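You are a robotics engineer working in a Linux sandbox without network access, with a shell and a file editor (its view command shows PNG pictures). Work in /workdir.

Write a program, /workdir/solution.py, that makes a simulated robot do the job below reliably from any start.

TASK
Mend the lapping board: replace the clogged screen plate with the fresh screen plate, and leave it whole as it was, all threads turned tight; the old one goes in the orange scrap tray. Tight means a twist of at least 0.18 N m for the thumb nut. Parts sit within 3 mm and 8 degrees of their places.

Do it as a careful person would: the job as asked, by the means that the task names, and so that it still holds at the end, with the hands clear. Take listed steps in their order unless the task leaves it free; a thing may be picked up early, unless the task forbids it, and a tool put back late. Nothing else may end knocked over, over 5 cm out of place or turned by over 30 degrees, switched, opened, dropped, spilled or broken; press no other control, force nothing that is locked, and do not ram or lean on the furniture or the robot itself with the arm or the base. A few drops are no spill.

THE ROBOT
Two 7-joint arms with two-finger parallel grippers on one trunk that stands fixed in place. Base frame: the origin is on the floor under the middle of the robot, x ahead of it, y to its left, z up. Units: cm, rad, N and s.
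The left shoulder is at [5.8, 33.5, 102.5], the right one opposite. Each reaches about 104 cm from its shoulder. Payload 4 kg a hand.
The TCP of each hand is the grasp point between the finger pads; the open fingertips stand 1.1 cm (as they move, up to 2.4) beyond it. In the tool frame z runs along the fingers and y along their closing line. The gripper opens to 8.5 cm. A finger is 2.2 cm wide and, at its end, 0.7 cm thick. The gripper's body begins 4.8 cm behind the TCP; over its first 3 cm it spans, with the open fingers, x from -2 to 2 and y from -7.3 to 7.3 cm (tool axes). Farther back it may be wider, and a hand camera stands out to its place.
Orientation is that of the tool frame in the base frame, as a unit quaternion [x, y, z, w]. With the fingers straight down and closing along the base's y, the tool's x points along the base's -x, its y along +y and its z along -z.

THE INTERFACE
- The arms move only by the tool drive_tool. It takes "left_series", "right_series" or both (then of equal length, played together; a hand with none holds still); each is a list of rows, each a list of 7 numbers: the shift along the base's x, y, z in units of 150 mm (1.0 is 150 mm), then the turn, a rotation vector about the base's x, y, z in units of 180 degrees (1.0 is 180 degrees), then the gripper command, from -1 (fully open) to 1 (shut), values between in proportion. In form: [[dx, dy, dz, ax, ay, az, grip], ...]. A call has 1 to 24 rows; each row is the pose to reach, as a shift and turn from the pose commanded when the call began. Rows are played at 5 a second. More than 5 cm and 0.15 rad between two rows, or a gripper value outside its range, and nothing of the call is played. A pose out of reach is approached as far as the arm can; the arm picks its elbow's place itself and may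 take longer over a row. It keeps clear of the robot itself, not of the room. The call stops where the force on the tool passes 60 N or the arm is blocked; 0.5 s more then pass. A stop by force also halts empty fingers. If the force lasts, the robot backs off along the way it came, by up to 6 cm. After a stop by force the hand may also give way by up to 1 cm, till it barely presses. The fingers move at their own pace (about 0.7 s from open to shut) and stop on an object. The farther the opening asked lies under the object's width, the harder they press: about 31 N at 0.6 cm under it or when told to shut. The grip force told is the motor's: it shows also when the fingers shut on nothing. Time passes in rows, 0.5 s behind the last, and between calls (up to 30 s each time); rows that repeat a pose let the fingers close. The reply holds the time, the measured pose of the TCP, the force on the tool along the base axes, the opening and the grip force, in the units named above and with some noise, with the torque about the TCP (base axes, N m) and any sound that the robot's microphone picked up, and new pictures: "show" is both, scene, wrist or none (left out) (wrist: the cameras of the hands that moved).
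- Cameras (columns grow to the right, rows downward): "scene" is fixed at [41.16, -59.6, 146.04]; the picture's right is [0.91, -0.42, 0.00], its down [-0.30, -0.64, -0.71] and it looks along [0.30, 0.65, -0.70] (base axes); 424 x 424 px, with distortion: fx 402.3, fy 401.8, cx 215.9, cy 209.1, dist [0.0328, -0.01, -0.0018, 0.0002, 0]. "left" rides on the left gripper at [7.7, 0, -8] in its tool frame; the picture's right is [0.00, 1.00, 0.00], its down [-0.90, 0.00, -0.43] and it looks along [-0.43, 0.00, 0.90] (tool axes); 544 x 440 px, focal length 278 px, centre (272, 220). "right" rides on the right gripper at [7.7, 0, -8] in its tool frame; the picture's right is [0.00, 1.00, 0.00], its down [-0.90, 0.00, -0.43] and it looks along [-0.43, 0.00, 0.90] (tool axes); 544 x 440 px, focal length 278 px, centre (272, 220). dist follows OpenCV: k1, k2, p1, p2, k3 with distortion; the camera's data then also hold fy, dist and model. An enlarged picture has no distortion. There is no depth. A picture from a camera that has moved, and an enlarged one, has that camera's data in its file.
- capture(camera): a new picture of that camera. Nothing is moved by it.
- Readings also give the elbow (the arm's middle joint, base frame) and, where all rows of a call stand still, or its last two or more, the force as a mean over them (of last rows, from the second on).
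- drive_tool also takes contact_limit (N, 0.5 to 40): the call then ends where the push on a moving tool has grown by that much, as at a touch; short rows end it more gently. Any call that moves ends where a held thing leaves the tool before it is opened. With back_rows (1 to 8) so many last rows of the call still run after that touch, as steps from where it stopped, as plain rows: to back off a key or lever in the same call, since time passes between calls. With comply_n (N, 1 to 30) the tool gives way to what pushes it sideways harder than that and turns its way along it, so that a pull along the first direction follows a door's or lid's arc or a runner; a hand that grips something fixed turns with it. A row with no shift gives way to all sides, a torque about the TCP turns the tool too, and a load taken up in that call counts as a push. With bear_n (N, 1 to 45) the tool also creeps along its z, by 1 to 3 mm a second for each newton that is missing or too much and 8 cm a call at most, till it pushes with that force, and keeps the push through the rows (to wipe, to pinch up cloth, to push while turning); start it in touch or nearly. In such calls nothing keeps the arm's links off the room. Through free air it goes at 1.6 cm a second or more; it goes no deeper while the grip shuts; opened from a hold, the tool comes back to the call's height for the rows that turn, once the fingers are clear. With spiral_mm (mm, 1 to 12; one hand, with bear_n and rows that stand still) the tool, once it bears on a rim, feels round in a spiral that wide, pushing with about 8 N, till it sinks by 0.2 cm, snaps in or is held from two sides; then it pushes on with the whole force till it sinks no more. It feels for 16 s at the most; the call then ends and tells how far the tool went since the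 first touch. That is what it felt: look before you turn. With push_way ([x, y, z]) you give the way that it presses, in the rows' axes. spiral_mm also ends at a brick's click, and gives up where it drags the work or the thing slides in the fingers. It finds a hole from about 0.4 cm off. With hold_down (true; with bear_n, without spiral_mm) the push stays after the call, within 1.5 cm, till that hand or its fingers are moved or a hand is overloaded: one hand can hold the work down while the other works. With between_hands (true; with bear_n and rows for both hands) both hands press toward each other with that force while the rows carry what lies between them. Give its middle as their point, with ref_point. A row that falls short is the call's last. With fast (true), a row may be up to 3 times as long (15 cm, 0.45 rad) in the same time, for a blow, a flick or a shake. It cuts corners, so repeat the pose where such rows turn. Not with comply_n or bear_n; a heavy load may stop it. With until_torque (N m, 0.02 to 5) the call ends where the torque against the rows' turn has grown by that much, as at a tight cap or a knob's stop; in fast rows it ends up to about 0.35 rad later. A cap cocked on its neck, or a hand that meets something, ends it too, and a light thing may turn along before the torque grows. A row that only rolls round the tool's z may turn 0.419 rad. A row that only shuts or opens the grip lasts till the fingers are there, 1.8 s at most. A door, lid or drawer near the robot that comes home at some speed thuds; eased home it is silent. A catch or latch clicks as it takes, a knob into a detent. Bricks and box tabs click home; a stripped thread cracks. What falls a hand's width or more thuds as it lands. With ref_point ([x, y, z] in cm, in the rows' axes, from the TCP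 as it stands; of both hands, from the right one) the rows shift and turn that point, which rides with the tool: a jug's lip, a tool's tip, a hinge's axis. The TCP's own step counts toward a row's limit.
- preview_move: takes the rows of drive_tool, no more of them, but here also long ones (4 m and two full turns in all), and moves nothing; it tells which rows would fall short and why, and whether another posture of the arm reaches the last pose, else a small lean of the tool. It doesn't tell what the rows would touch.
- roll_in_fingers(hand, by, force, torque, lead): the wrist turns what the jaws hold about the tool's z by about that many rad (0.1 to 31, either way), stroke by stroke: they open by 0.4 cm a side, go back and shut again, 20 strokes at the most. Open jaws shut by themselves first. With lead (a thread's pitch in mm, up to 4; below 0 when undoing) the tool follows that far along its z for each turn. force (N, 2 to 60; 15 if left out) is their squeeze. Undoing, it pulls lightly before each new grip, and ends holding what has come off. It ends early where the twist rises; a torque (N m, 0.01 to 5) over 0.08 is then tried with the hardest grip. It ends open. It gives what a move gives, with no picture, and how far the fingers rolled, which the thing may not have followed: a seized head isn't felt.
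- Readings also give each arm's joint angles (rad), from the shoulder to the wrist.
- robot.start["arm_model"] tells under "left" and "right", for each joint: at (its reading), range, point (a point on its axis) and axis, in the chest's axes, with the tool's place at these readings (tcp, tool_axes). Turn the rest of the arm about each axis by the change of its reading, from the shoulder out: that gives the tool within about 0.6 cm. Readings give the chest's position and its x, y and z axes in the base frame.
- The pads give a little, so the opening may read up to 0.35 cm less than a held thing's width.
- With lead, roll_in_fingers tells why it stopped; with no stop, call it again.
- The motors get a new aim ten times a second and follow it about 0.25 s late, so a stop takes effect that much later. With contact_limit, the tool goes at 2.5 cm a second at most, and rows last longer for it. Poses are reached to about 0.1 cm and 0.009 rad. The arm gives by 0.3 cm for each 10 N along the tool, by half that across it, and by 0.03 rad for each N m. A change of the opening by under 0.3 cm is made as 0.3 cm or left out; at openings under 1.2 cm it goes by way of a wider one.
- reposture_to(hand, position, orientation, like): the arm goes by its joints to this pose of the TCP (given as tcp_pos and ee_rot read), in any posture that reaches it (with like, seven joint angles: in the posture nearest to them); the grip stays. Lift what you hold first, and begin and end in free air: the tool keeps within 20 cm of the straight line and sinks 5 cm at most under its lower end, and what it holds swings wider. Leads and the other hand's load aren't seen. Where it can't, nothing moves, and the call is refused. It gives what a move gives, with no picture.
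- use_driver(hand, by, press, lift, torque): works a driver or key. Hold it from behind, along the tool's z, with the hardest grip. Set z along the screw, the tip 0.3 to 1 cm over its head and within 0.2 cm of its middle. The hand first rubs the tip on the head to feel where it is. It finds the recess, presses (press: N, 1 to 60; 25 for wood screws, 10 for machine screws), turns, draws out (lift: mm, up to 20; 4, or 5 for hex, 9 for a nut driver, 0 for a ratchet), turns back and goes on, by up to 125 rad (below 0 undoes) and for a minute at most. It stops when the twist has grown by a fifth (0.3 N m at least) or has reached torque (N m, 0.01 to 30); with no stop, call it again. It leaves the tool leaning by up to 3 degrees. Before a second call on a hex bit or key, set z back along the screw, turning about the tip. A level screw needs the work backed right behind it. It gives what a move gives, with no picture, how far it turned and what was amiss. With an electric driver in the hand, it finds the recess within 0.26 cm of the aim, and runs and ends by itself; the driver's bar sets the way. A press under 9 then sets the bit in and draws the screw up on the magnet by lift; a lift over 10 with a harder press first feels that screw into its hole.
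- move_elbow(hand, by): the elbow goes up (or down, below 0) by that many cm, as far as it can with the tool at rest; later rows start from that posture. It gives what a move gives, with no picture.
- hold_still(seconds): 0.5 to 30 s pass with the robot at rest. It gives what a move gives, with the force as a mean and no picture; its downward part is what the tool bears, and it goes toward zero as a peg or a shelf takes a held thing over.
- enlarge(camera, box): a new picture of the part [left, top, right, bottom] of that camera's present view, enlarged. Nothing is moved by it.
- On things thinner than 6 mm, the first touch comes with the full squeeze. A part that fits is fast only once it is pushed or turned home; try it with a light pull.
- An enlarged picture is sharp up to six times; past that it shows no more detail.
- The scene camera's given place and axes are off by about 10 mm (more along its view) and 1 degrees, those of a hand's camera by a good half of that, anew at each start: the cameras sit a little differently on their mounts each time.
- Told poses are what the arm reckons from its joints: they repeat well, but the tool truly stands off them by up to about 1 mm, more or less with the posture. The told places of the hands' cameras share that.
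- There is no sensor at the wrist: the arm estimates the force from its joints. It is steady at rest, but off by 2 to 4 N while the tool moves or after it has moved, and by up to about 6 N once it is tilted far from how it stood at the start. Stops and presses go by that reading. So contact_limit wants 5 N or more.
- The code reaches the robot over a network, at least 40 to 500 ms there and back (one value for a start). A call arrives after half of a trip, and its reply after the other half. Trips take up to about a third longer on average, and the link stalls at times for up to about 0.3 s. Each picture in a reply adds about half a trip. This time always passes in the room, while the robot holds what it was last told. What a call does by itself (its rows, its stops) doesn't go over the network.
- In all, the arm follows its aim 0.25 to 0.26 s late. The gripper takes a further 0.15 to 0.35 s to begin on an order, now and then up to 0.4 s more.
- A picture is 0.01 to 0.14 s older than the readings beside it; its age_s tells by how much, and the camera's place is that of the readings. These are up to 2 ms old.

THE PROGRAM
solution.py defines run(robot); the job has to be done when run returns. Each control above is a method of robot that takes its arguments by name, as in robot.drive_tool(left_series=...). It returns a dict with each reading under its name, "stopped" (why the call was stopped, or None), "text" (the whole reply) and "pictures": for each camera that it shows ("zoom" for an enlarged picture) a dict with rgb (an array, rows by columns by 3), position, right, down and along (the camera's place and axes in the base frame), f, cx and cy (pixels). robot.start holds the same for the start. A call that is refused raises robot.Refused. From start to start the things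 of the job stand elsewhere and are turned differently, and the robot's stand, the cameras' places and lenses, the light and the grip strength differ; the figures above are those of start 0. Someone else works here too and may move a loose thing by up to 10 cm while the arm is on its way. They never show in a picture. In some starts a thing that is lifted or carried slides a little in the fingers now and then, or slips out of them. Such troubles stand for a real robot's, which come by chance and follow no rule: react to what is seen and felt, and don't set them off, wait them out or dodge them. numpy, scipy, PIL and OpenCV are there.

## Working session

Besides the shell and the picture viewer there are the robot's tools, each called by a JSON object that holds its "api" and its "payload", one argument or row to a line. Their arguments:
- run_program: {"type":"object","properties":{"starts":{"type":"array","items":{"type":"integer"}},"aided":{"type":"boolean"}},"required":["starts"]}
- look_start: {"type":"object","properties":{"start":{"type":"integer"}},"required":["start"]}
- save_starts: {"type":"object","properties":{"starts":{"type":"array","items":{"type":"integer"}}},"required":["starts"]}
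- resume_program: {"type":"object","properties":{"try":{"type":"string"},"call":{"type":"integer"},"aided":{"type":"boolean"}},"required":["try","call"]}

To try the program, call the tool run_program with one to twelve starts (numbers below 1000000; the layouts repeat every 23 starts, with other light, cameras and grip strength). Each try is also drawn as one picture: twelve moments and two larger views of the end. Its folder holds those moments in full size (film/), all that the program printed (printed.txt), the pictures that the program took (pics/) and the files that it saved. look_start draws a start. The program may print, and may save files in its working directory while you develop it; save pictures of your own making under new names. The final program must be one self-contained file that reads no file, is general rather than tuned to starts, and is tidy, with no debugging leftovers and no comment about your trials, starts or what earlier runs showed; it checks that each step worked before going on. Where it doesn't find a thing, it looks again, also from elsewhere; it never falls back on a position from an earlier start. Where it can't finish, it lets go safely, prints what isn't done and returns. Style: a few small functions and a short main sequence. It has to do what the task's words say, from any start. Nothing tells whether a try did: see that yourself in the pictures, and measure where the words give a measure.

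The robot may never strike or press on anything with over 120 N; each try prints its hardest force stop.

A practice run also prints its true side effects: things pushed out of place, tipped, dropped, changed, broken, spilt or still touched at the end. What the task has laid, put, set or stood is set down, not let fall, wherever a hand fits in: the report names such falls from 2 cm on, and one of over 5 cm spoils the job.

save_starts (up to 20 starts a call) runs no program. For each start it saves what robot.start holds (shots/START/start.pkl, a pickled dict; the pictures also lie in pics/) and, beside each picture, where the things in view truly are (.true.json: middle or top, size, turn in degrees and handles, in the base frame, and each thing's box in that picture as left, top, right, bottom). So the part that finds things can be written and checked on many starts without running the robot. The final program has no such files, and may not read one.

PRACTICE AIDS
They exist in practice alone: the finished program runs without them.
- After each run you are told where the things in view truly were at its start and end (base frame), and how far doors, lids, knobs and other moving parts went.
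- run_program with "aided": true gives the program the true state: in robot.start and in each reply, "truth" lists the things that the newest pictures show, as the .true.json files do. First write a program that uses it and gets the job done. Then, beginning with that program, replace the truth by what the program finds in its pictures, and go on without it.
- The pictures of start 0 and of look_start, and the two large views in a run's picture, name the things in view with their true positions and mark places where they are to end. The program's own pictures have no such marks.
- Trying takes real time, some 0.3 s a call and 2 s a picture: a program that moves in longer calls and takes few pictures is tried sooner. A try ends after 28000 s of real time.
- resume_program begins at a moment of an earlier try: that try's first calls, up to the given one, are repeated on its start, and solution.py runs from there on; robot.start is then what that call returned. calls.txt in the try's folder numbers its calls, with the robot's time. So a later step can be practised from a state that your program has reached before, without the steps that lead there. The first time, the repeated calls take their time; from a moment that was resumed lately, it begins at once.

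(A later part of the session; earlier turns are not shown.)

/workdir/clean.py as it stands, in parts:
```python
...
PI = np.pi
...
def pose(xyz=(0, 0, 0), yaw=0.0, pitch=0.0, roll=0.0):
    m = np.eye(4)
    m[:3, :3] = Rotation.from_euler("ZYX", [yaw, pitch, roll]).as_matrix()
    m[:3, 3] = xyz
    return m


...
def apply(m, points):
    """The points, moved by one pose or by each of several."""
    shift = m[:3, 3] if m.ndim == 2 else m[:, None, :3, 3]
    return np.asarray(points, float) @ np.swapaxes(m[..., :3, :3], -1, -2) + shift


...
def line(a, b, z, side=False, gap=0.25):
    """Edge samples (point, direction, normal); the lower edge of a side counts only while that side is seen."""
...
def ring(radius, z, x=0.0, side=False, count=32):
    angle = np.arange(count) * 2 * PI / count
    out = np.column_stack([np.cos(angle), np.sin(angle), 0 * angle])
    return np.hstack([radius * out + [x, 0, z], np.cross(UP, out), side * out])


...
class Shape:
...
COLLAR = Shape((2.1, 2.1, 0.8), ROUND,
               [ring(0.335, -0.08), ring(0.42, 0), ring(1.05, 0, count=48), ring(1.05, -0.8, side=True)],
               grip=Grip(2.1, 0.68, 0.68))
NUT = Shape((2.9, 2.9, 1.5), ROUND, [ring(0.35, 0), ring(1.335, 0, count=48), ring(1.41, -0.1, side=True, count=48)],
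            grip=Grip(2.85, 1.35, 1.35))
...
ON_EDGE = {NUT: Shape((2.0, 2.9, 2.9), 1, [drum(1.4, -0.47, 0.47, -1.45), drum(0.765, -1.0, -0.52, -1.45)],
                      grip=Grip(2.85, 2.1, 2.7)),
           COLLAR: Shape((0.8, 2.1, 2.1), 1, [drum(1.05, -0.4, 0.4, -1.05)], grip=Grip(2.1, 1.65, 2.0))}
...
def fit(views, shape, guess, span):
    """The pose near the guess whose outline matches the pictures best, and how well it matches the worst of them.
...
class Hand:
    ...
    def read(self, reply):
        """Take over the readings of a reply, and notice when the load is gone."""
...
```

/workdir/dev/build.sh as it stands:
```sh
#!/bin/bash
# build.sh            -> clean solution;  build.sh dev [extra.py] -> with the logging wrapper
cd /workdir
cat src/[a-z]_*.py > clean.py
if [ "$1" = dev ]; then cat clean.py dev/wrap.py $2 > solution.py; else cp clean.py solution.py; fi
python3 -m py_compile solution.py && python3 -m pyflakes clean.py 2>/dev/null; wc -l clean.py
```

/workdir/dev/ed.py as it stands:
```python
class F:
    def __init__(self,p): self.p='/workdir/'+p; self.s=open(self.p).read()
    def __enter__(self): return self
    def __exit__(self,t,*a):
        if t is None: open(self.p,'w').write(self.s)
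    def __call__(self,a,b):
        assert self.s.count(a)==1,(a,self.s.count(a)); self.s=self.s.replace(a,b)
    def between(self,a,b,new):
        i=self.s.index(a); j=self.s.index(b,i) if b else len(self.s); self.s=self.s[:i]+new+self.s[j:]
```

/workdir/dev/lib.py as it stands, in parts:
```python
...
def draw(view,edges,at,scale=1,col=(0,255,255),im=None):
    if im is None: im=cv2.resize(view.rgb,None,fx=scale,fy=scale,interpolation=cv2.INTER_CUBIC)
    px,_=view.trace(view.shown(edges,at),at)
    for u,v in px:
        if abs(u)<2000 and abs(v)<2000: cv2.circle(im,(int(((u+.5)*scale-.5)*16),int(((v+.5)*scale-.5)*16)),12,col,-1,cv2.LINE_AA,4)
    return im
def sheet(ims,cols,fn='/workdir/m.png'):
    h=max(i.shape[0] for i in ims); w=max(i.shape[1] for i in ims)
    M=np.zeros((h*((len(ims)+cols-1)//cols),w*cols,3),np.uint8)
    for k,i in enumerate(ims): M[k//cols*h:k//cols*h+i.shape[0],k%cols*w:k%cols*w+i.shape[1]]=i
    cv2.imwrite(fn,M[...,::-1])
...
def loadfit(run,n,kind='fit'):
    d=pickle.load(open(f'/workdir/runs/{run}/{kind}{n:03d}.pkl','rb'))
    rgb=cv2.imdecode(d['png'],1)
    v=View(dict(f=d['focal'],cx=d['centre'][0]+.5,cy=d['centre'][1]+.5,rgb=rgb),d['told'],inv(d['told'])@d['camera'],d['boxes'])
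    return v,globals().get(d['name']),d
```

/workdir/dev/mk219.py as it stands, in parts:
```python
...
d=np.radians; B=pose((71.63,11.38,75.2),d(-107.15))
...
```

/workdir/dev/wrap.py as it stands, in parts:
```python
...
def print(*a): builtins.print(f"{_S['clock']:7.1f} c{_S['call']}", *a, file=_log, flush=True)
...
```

```bash
cd /workdir && grep -E "NUT_E|COLLAR_E" runs/047_start240/log.txt runs/046_start219/log.txt | cut -c1-190; cat > /tmp/v2.py <<'EOF'
exec(open('/workdir/dev/lib.py').read())
NUT_E,COLLAR_E=ON_EDGE[NUT],ON_EDGE[COLLAR]
import sys
ims=[]
for a in sys.argv[1:]:
    run,n=a.split(':'); v,sh,d=loadfit(run,int(n)); im=draw(v,sh.edges,d['guess'],col=(255,0,255)); ims.append(draw(v,sh.edges,d['at'],im=im))
sheet(ims,3)
EOF
cp /tmp/v2.py dev/sfe.py
```

```text
runs/047_start240/log.txt: 1407.5 c604   fit346 NUT_E 0.49 [60.69, -11.93, 76.95] [-14.9, 0.0, 0.0] d=[0.04, 0.06, 0.0] [0.0, 0.0, -0.6] | true [60.4, -12.0, 75.5] yaw -105.0 tilt 90
runs/047_start240/log.txt: 1419.6 c611   fit347 NUT_E 0.41 [60.77, -11.96, 76.94] [-14.8, 4.2, -0.2] d=[0.08, -0.0, -0.0] [0.0, 4.2, -0.0] | true [60.4, -11.9, 75.4] yaw -105.0 tilt 90
runs/047_start240/log.txt: 1425.5 c615   fit348 NUT_E 0.54 [60.69, -11.78, 76.95] [-15.6, -0.0, -0.2] d=[-0.04, 0.15, 0.0] [0.0, 0.0, -0.8] | true [60.4, -11.8, 75.5] yaw -105.0 tilt 90
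runs/047_start240/log.txt: 1438.1 c622   fit349 NUT_E 0.60 [60.75, -11.8, 77.01] [-14.9, 1.4, -0.1] d=[0.06, -0.0, 0.07] [-0.0, 1.3, 0.5] | true [60.4, -11.8, 75.4] yaw -105.0 tilt 90
runs/047_start240/log.txt: 1445.9 c625   fit350 NUT_E 0.71 [58.86, -12.15, 85.27] [-6.7, 34.9, 0.4] d=[0.05, -0.01, 0.06] [0.0, 0.7, 0.6] | true [57.8, -12.0, 84.1] yaw -152.0 tilt 124
runs/046_start219/log.txt: 1700.8 c749   fit581 NUT_E 0.53 [58.75, 33.87, 76.83] [163.1, 0.0, 0.0] d=[-0.02, 0.08, 0.0] [0.0, 0.0, -0.7] | true [58.9, 33.9, 75.5] yaw 74.0 tilt 90
runs/046_start219/log.txt: 1713.9 c756   fit582 NUT_E 0.58 [58.81, 33.85, 77.03] [163.2, 5.1, 0.1] d=[-0.06, 0.01, 0.19] [0.0, 4.9, 0.1] | true [58.9, 33.8, 75.4] yaw 74.0 tilt 90
runs/046_start219/log.txt: 1724.1 c759   fit583 NUT_E 0.58 [58.93, 34.92, 84.98] [68.6, 45.4, 0.7] d=[0.16, -0.03, -0.08] [0.0, 5.3, 0.7] | true [58.4, 33.9, 84.2] yaw -104.0 tilt 130
runs/046_start219/log.txt: 1746.4 c770   -> NOTE laid flat: [('thumb nut', '[59.34, 35.12, 75.45] [16.6, 0.0, 0.0]', 'OVERTURNED_NUT'), ('nylon collar', '[64.22, -8.44, 75.89] [-27.8, 0.0, 0
runs/046_start219/log.txt: 2046.8 c866   fit655 COLLAR_E 0.67 [64.29, -8.53, 75.89] [-28.0, 0.0, 0.0] d=[0.1, -0.05, 0.0] [0.0, 0.0, -0.2] | true [64.2, -8.5, 75.0] yaw 62.0 tilt 90
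runs/046_start219/log.txt: 2055.9 c870   fit656 COLLAR_E 0.67 [64.06, -8.36, 75.57] [-28.2, -0.9, 0.0] d=[-0.28, -0.02, -0.33] [0.0, -0.9, -0.1] | true [64.3, -8.4, 75.0] yaw 62.0 tilt 90
runs/046_start219/log.txt: 2064.7 c873   fit657 COLLAR_E 0.79 [65.32, -7.82, 83.84] [-15.0, -41.2, 0.0] d=[-0.29, -0.02, -0.35] [-0.0, -1.0, -0.1] | true [65.9, -7.9, 83.6] yaw 18.0 tilt 130
runs/046_start219/log.txt: 2090.4 c886   -> NOTE laid flat: [('nylon collar', '[65.03, -7.87, 74.71] [22.9, 0.0, 0.0]', 'COLLAR'), ('thumb nut', '[59.0, -1.96, 76.89] [-158.2, 0.0, 0.0]', 'N
runs/046_start219/log.txt: 2178.7 c932   fit697 NUT_E 0.49 [58.95, -1.97, 76.89] [-158.0, 0.0, 0.0] d=[0.05, -0.0, 0.0] [0.0, 0.0, 0.2] | true [59.3, -1.9, 75.5] yaw 113.0 tilt 90
runs/046_start219/log.txt: 2192.0 c939   fit698 NUT_E 0.53 [58.87, -1.95, 76.8] [-158.3, 2.6, -0.0] d=[0.06, 0.0, -0.09] [-0.0, 2.6, -0.2] | true [59.2, -1.8, 75.4] yaw 112.0 tilt 90
runs/046_start219/log.txt: 2200.4 c942   fit699 NUT_E 0.55 [58.13, -2.4, 84.93] [-157.7, 42.8, -0.2] d=[0.1, -0.0, -0.14] [-0.0, 2.6, -0.3] | true [59.2, -1.9, 84.2] yaw 98.0 tilt 130
```

```bash
cd /workdir && python3 dev/sfe.py 047_start240:346 047_start240:347 047_start240:349 046_start219:582 046_start219:697 046_start219:656
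```

```text
(no output)
```

View /workdir/m.png

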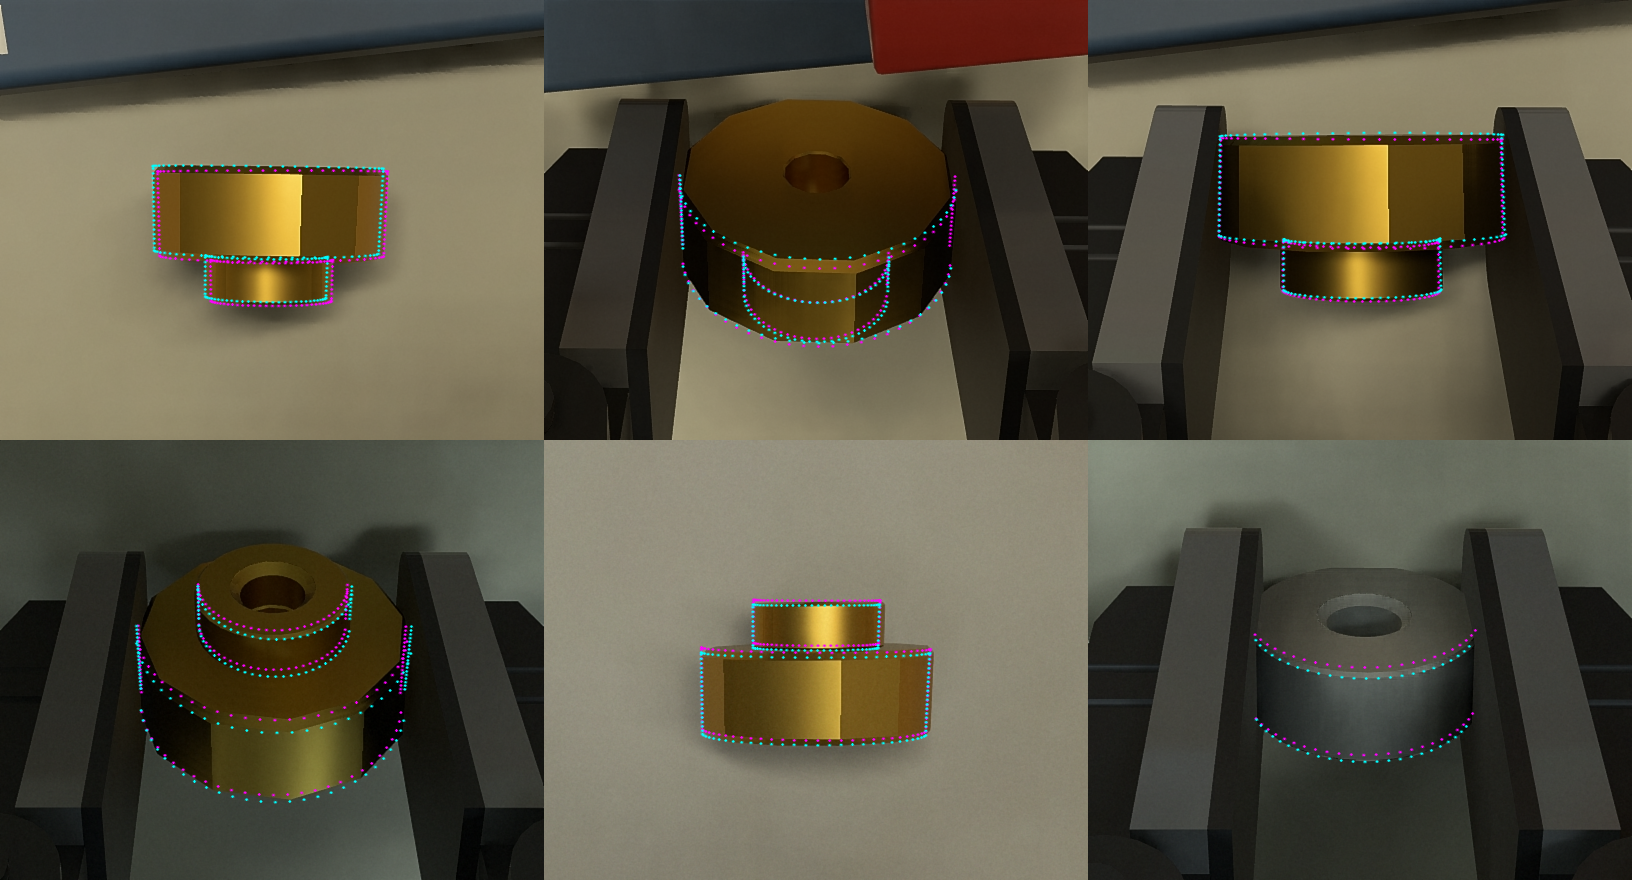

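```bash
cd /workdir && cat > dev/t_edge4.py <<'EOF'
exec(open('/workdir/dev/lib.py').read())
NUT_E,COLLAR_E=ON_EDGE[NUT],ON_EDGE[COLLAR]
cases=[loadfit(r,n) for r,ns in (('047_start240',(346,347,348,349,350)),('046_start219',(581,582,583,697,698,699))) for n in ns]
def drum(radius, x0, x1, z, gap):
    rims = np.vstack([ring(radius, x, -z, True, int(2*PI*radius/gap)) for x in (x0, x1)])
    rims = apply(pose(pitch=PI / 2), rims.reshape(-1, 3)).reshape(rims.shape)
    return np.vstack([rims, *(line((x0, y), (x1, y), z, gap=gap/2) for y in (-radius, radius))])
for r,w,b,g in ((1.4,.47,-1,.12),(1.4,.47,-1,.24),(1.38,.5,-1,.24),(1.36,.5,-1,.24),(1.41,.4,-1,.24),(1.43,.4,-1,.24),(1.39,.42,-1,.24),(1.38,.5,-1.03,.24),(1.38,.5,-.97,.24),(1.34,.5,-1,.24)):
    sh=Shape((2,2.9,2.9),1,[drum(r,-w,w,-1.45,.12),drum(.765,b,-.5,-1.45,g)],grip=NUT_E.grip)
    s=[fit([v],sh,d['guess'],d['span'])[1] for v,_,d in cases]; print(r,w,b,g,np.round(s,2),round(np.mean(s),3))
EOF
python3 dev/t_edge4.py
```

```text
1.4 0.47 -1 0.12 [0.48 0.4  0.44 0.58 0.64 0.61 0.58 0.57 0.51 0.52 0.5 ] 0.531
1.4 0.47 -1 0.24 [0.55 0.46 0.46 0.65 0.67 0.65 0.56 0.47 0.57 0.54 0.53] 0.556
1.38 0.5 -1 0.24 [0.64 0.47 0.53 0.72 0.69 0.76 0.55 0.48 0.64 0.56 0.54] 0.597
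1.36 0.5 -1 0.24 [0.66 0.48 0.58 0.7  0.72 0.77 0.56 0.51 0.66 0.56 0.57] 0.616
1.41 0.4 -1 0.24 [0.45 0.5  0.46 0.56 0.62 0.48 0.61 0.59 0.48 0.6  0.62] 0.544
1.43 0.4 -1 0.24 [0.59 0.47 0.47 0.65 0.63 0.39 0.59 0.56 0.55 0.64 0.65] 0.564
1.39 0.42 -1 0.24 [0.66 0.52 0.59 0.69 0.69 0.68 0.63 0.58 0.7  0.61 0.61] 0.632
1.38 0.5 -1.03 0.24 [0.57 0.47 0.51 0.68 0.65 0.69 0.55 0.52 0.58 0.54 0.54] 0.573
1.38 0.5 -0.97 0.24 [0.62 0.47 0.57 0.72 0.7  0.72 0.55 0.52 0.6  0.58 0.57] 0.602
1.34 0.5 -1 0.24 [0.66 0.47 0.58 0.67 0.68 0.8  0.54 0.53 0.65 0.55 0.55] 0.608
```

```bash
cd /workdir && sed -i 's/^for r,w,b,g in .*/for r,w,b,g in ((1.39,.42,-1,.24),(1.37,.42,-1,.24),(1.38,.43,-1,.24),(1.38,.41,-1,.24),(1.38,.44,-1,.24),(1.38,.43,-1,.3),(1.38,.42,-1,.3)):/' dev/t_edge4.py && python3 dev/t_edge4.py
```

```text
1.39 0.42 -1 0.24 [0.66 0.52 0.59 0.69 0.69 0.68 0.63 0.58 0.7  0.61 0.61] 0.632
1.37 0.42 -1 0.24 [0.65 0.48 0.61 0.62 0.78 0.68 0.64 0.61 0.69 0.61 0.61] 0.634
1.38 0.43 -1 0.24 [0.62 0.46 0.57 0.66 0.53 0.67 0.63 0.57 0.63 0.59 0.58] 0.591
1.38 0.41 -1 0.24 [0.48 0.52 0.52 0.68 0.76 0.5  0.64 0.58 0.55 0.63 0.62] 0.589
1.38 0.44 -1 0.24 [0.5  0.49 0.54 0.68 0.66 0.51 0.62 0.57 0.49 0.58 0.58] 0.565
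1.38 0.43 -1 0.3 [0.62 0.51 0.57 0.67 0.59 0.67 0.63 0.57 0.65 0.59 0.59] 0.607
1.38 0.42 -1 0.3 [0.66 0.54 0.58 0.7  0.75 0.67 0.64 0.58 0.72 0.61 0.62] 0.643
```

```bash
cd /workdir && cat > /tmp/e7.py <<'EOF'
from ed import F
with F('src/b_shapes.py') as r:
    r('def drum(radius, x0, x1, z):','def drum(radius, x0, x1, z, gap=0.12):')
    r('ring(radius, x, -z, True, 64)','ring(radius, x, -z, True, int(2 * PI * radius / gap))')
    r('line((x0, y), (x1, y), z, gap=0.05)','line((x0, y), (x1, y), z, gap=gap / 2)')
    r('[drum(1.4, -0.47, 0.47, -1.45), drum(0.765, -1.0, -0.52, -1.45)]','[drum(1.38, -0.42, 0.42, -1.45), drum(0.765, -1, -0.5, -1.45, 0.3)]')
EOF
PYTHONPATH=dev python3 /tmp/e7.py && dev/build.sh && awk 'length>120' solution.py; python3 dev/t_edge2.py; diff clean_044.py solution.py
```

```text
1430 clean.py
pos 2.9 0.69 (merit 0.75) 0.60 merit 0.63 ([58.73, 33.88, 77.0], [164.54, 0.0, 0.0])
pos 2.9 0.70 (merit 0.74) 0.60 merit 0.63 ([58.73, 33.88, 77.0], [164.55, 0.0, 0.0])
pos 2.1 0.70 (merit 0.81) 0.51 merit 0.68 ([64.28, -8.5, 75.82], [151.4, 0.0, 0.0])
pos 2.1 0.70 (merit 0.81) 0.51 merit 0.68 ([64.28, -8.5, 75.82], [151.4, 0.0, 0.0])
pos 2.9 0.63 (merit 0.60) 0.56 merit 0.66 ([59.05, -1.97, 77.26], [-158.16, 0.0, 0.0])
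pos 2.9 0.64 (merit 0.59) 0.46 merit 0.67 ([59.03, -1.99, 77.12], [-158.04, 0.0, 0.0])
pos 2.9 0.65 (merit 0.64) 0.52 merit 0.55 ([60.65, -12.06, 76.85], [-14.34, 0.0, 0.0])
pos 2.9 0.65 (merit 0.64) 0.52 merit 0.61 ([60.66, -12.0, 76.83], [-14.73, 0.0, 0.0])
pos 2.9 0.68 (merit 0.67) 0.49 merit 0.67 ([60.64, -11.96, 76.7], [-14.64, 0.0, 0.0])
pos 2.9 0.68 (merit 0.68) 0.49 merit 0.67 ([60.64, -11.96, 76.7], [-14.64, 0.0, 0.0])
pos 2.9 0.63 (merit 0.50) 0.48 merit 0.51 ([60.58, -12.11, 76.74], [-14.29, 0.0, 0.0])
pos 2.9 0.63 (merit 0.50) 0.48 merit 0.51 ([60.58, -12.11, 76.74], [-14.28, 0.0, 0.0])
neg (592, 594) 2.9 0.31 (merit 0.39) 0.23 merit 0.32 ([68.46, -16.63, 76.85], [82.58, 0.0, 0.0])
neg (592, 594) 2.1 0.35 (merit 0.44) 0.30 merit 0.16 ([68.78, -16.72, 76.48], [81.03, 0.0, 0.0])
neg (607, 609) 2.9 0.31 (merit 0.37) 0.19 merit 0.27 ([66.97, -15.28, 76.92], [-159.98, 0.0, 0.0])
neg (607, 609) 2.1 0.36 (merit 0.41) 0.20 merit 0.14 ([67.21, -15.49, 75.99], [-98.2, 0.0, 0.0])
neg (617, 619) 2.9 0.35 (merit 0.38) 0.18 merit 0.13 ([66.34, -14.1, 77.03], [169.28, 0.0, 0.0])
neg (617, 619) 2.1 0.38 (merit 0.38) 0.21 merit 0.11 ([67.81, -15.67, 76.25], [-4.08, 0.0, 0.0])
neg (642, 644) 2.9 0.33 (merit 0.28) 0.15 merit 0.07 ([66.7, -14.95, 76.83], [157.7, 0.0, 0.0])
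neg (642, 644) 2.1 0.46 (merit 0.46) 0.32 merit 0.33 ([68.62, -16.59, 76.19], [81.51, 0.0, 0.0])
neg (647, 649) 2.9 0.47 (merit 0.53) 0.00 merit 0.00 ([69.93, -48.99, 76.97], [-0.17, 0.0, 0.0])
neg (647, 649) 2.1 0.56 (merit 0.60) 0.00 merit 0.00 ([69.96, -48.87, 76.16], [-0.38, 0.0, 0.0])
neg (651, 653) 2.9 0.44 (merit 0.39) 0.37 merit 0.40 ([74.52, -48.99, 76.93], [0.28, 0.0, 0.0])
neg (651, 653) 2.1 0.44 (merit 0.42) 0.40 merit 0.36 ([74.55, -48.86, 76.12], [-0.22, 0.0, 0.0])
neg (659, 661) 2.9 0.57 (merit 0.33) 0.32 merit 0.26 ([63.39, -8.26, 76.91], [174.47, 0.0, 0.0])
neg (659, 661) 2.1 0.53 (merit 0.47) 0.41 merit 0.44 ([64.05, -9.3, 76.34], [82.27, 0.0, 0.0])
106a107,113
> def drum(radius, x0, x1, z, gap=0.12):
>     """A cylinder that lies along x, with its axis at this height."""
>     rims = np.vstack([ring(radius, x, -z, True, int(2 * PI * radius / gap)) for x in (x0, x1)])
>     rims = apply(pose(pitch=PI / 2), rims.reshape(-1, 3)).reshape(rims.shape)
>     return np.vstack([rims, *(line((x0, y), (x1, y), z, gap=gap / 2) for y in (-radius, radius))])
> 
> 
204a212,214
> ON_EDGE = {NUT: Shape((2.0, 2.9, 2.9), 1, [drum(1.38, -0.42, 0.42, -1.45), drum(0.765, -1, -0.5, -1.45, 0.3)],
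>                       grip=Grip(2.85, 2.1, 2.7)),
>            COLLAR: Shape((0.8, 2.1, 2.1), 1, [drum(1.05, -0.4, 0.4, -1.05)], grip=Grip(2.1, 1.65, 2.0))}
385a396,401
> def stands_on_edge(view, shape, at):
>     """Whether the outline of a round part on its edge is seen here, and no edge along its crest as on the mesh."""
>     crest = line((0, -1), (0, 1), -0.1, gap=0.05)
>     return share_found(view, shape.edges, at, 0.06) - share_found(view, crest, at) > 0.48
> 
> 
438c454
< def search(view, shape, z, area=WORKPLACE):
---
> def search(view, shape, z, area=WORKPLACE, least=0.45):
463c479
<     return [match for match in matches if match[0] > (0.12 if shape.tints else 0.45)]
---
>     return [match for match in matches if match[0] > (0.12 if shape.tints else least)]
979c995
<     def guesses(self, view, thing, middle, radius):
---
>     def guesses(self, view, thing, middle, radius, least):
987c1003,1004
<                 matches += [(score, Thing(thing.name, shape, at=at)) for score, at in search(view, shape, z, area)]
---
>                 found = search(view, shape, z, area, least)
>                 matches += [(score, Thing(thing.name, shape, at=at)) for score, at in found]
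1016c1033,1049
<     def look_around(self, thing, middle, radius):
---
>     def confirm_on_edge(self, hand, thing, sighting):
>         """The same for a round part that stands on its edge on the table; the second look is along its axis."""
>         shape = ON_EDGE[thing.kind]
>         sighting = Thing(thing.name, shape, at=pose((*sighting.at[:2, 3], TABLE + shape.size[2])))
>         self.approach(hand, sighting)
>         views = [hand.view(sighting, 2.0)]
>         guesses = [sighting.at @ pose(yaw=hour * PI / 6) for hour in range(12)]
>         fits = [fit(views, shape, guess, (1.4, 1.4, 0, 0, 0, PI / 12)) for guess in guesses]
>         sighting.at, _ = max(fits, key=lambda found: found[1])
>         if not stands_on_edge(views[0], shape, sighting.at):
>             return None
>         hand.travel(hand.within_reach(shifted(hand.at, -5 * sighting.at[:3, 0])))
>         views.append(hand.view(sighting, 1.0))
>         sighting.at, _ = fit(views, shape, sighting.at, (0.3, 0.3, 0.3, 0, 0, 0.05))
>         return sighting if all(stands_on_edge(view, shape, sighting.at) for view in views) else None
> 
>     def look_around(self, thing, middle, radius, on_edge=False):
1020,1021c1053,1055
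<         guesses = self.guesses(hand.view(), thing, middle, radius)
<         return next(filter(None, (self.confirm(hand, thing, guess) for guess in guesses)), None)
---
>         confirm, least = (self.confirm_on_edge, 0.38) if on_edge else (self.confirm, 0.45)
>         guesses = self.guesses(hand.view(), thing, middle, radius, least)
>         return next(filter(None, (confirm(hand, thing, guess) for guess in guesses)), None)
1024c1058
<         """Search where the thing was, and then farther and farther around."""
---
>         """Search where the thing was, then farther and farther around; a round part may also stand on its edge."""
1026c1060,1061
<         finds = (self.look_around(thing, shifted(thing.at, (x, y, 0)), 18) for x, y in places)
---
>         looks = product((False, True) if thing.kind in ON_EDGE else (False,), places)
>         finds = (self.look_around(thing, shifted(thing.at, (*place, 0)), 18, on_edge) for on_edge, place in looks)
1183a1219,1235
>     def put_aside(self, hand, slack, tilt):
>         """Set the load, so tilted, on a free spot of the table; a spot where that fails is shunned afterwards."""
>         spot = self.free_spot(hand, hand.load, hand.hold @ inv(tilt))
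>         self.blocked.append(spot)
>         self.set_down(hand, spot @ tilt, slack)
>         self.blocked.pop()
> 
>     def lay_flat(self, hand):
>         """Set a round load that stood on its edge down aslant, so that it sinks onto a face, and see how it lies."""
>         thing, middle = hand.load, pose(-hand.load.shape.size[2] / 2 * UP)
>         lean = 0.6 if angles(hand.at)[2] < 0.3 else -0.6
>         self.put_aside(hand, 0.7, middle @ pose(pitch=lean * np.sign(hand.hold[0, 0])) @ inv(middle))
>         thing.lost = True
>         self.look_for(thing)
>         if thing.shape is not thing.kind:
>             raise Mishap(f"the {thing.name} has not come to lie the right way up")
> 
1186a1239,1241
>         if thing.shape in ON_EDGE.values():
>             self.lay_flat(hand)
>             return
1189,1192c1244
<         spot = self.free_spot(hand, thing, hand.hold)
<         self.blocked.append(spot)
<         self.set_down(hand, spot, 1.1 if thing.shape.long else 0.5)     # a long part sags, so one end touches early
<         self.blocked.pop()
---
>         self.put_aside(hand, 1.1 if thing.shape.long else 0.5, pose())      # a long part sags, so one end touches early
```

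```bash
cd /workdir && cp -r src src_048 && cp solution.py clean_048.py && cmp solution.py clean.py
```

```text
(no output)
```

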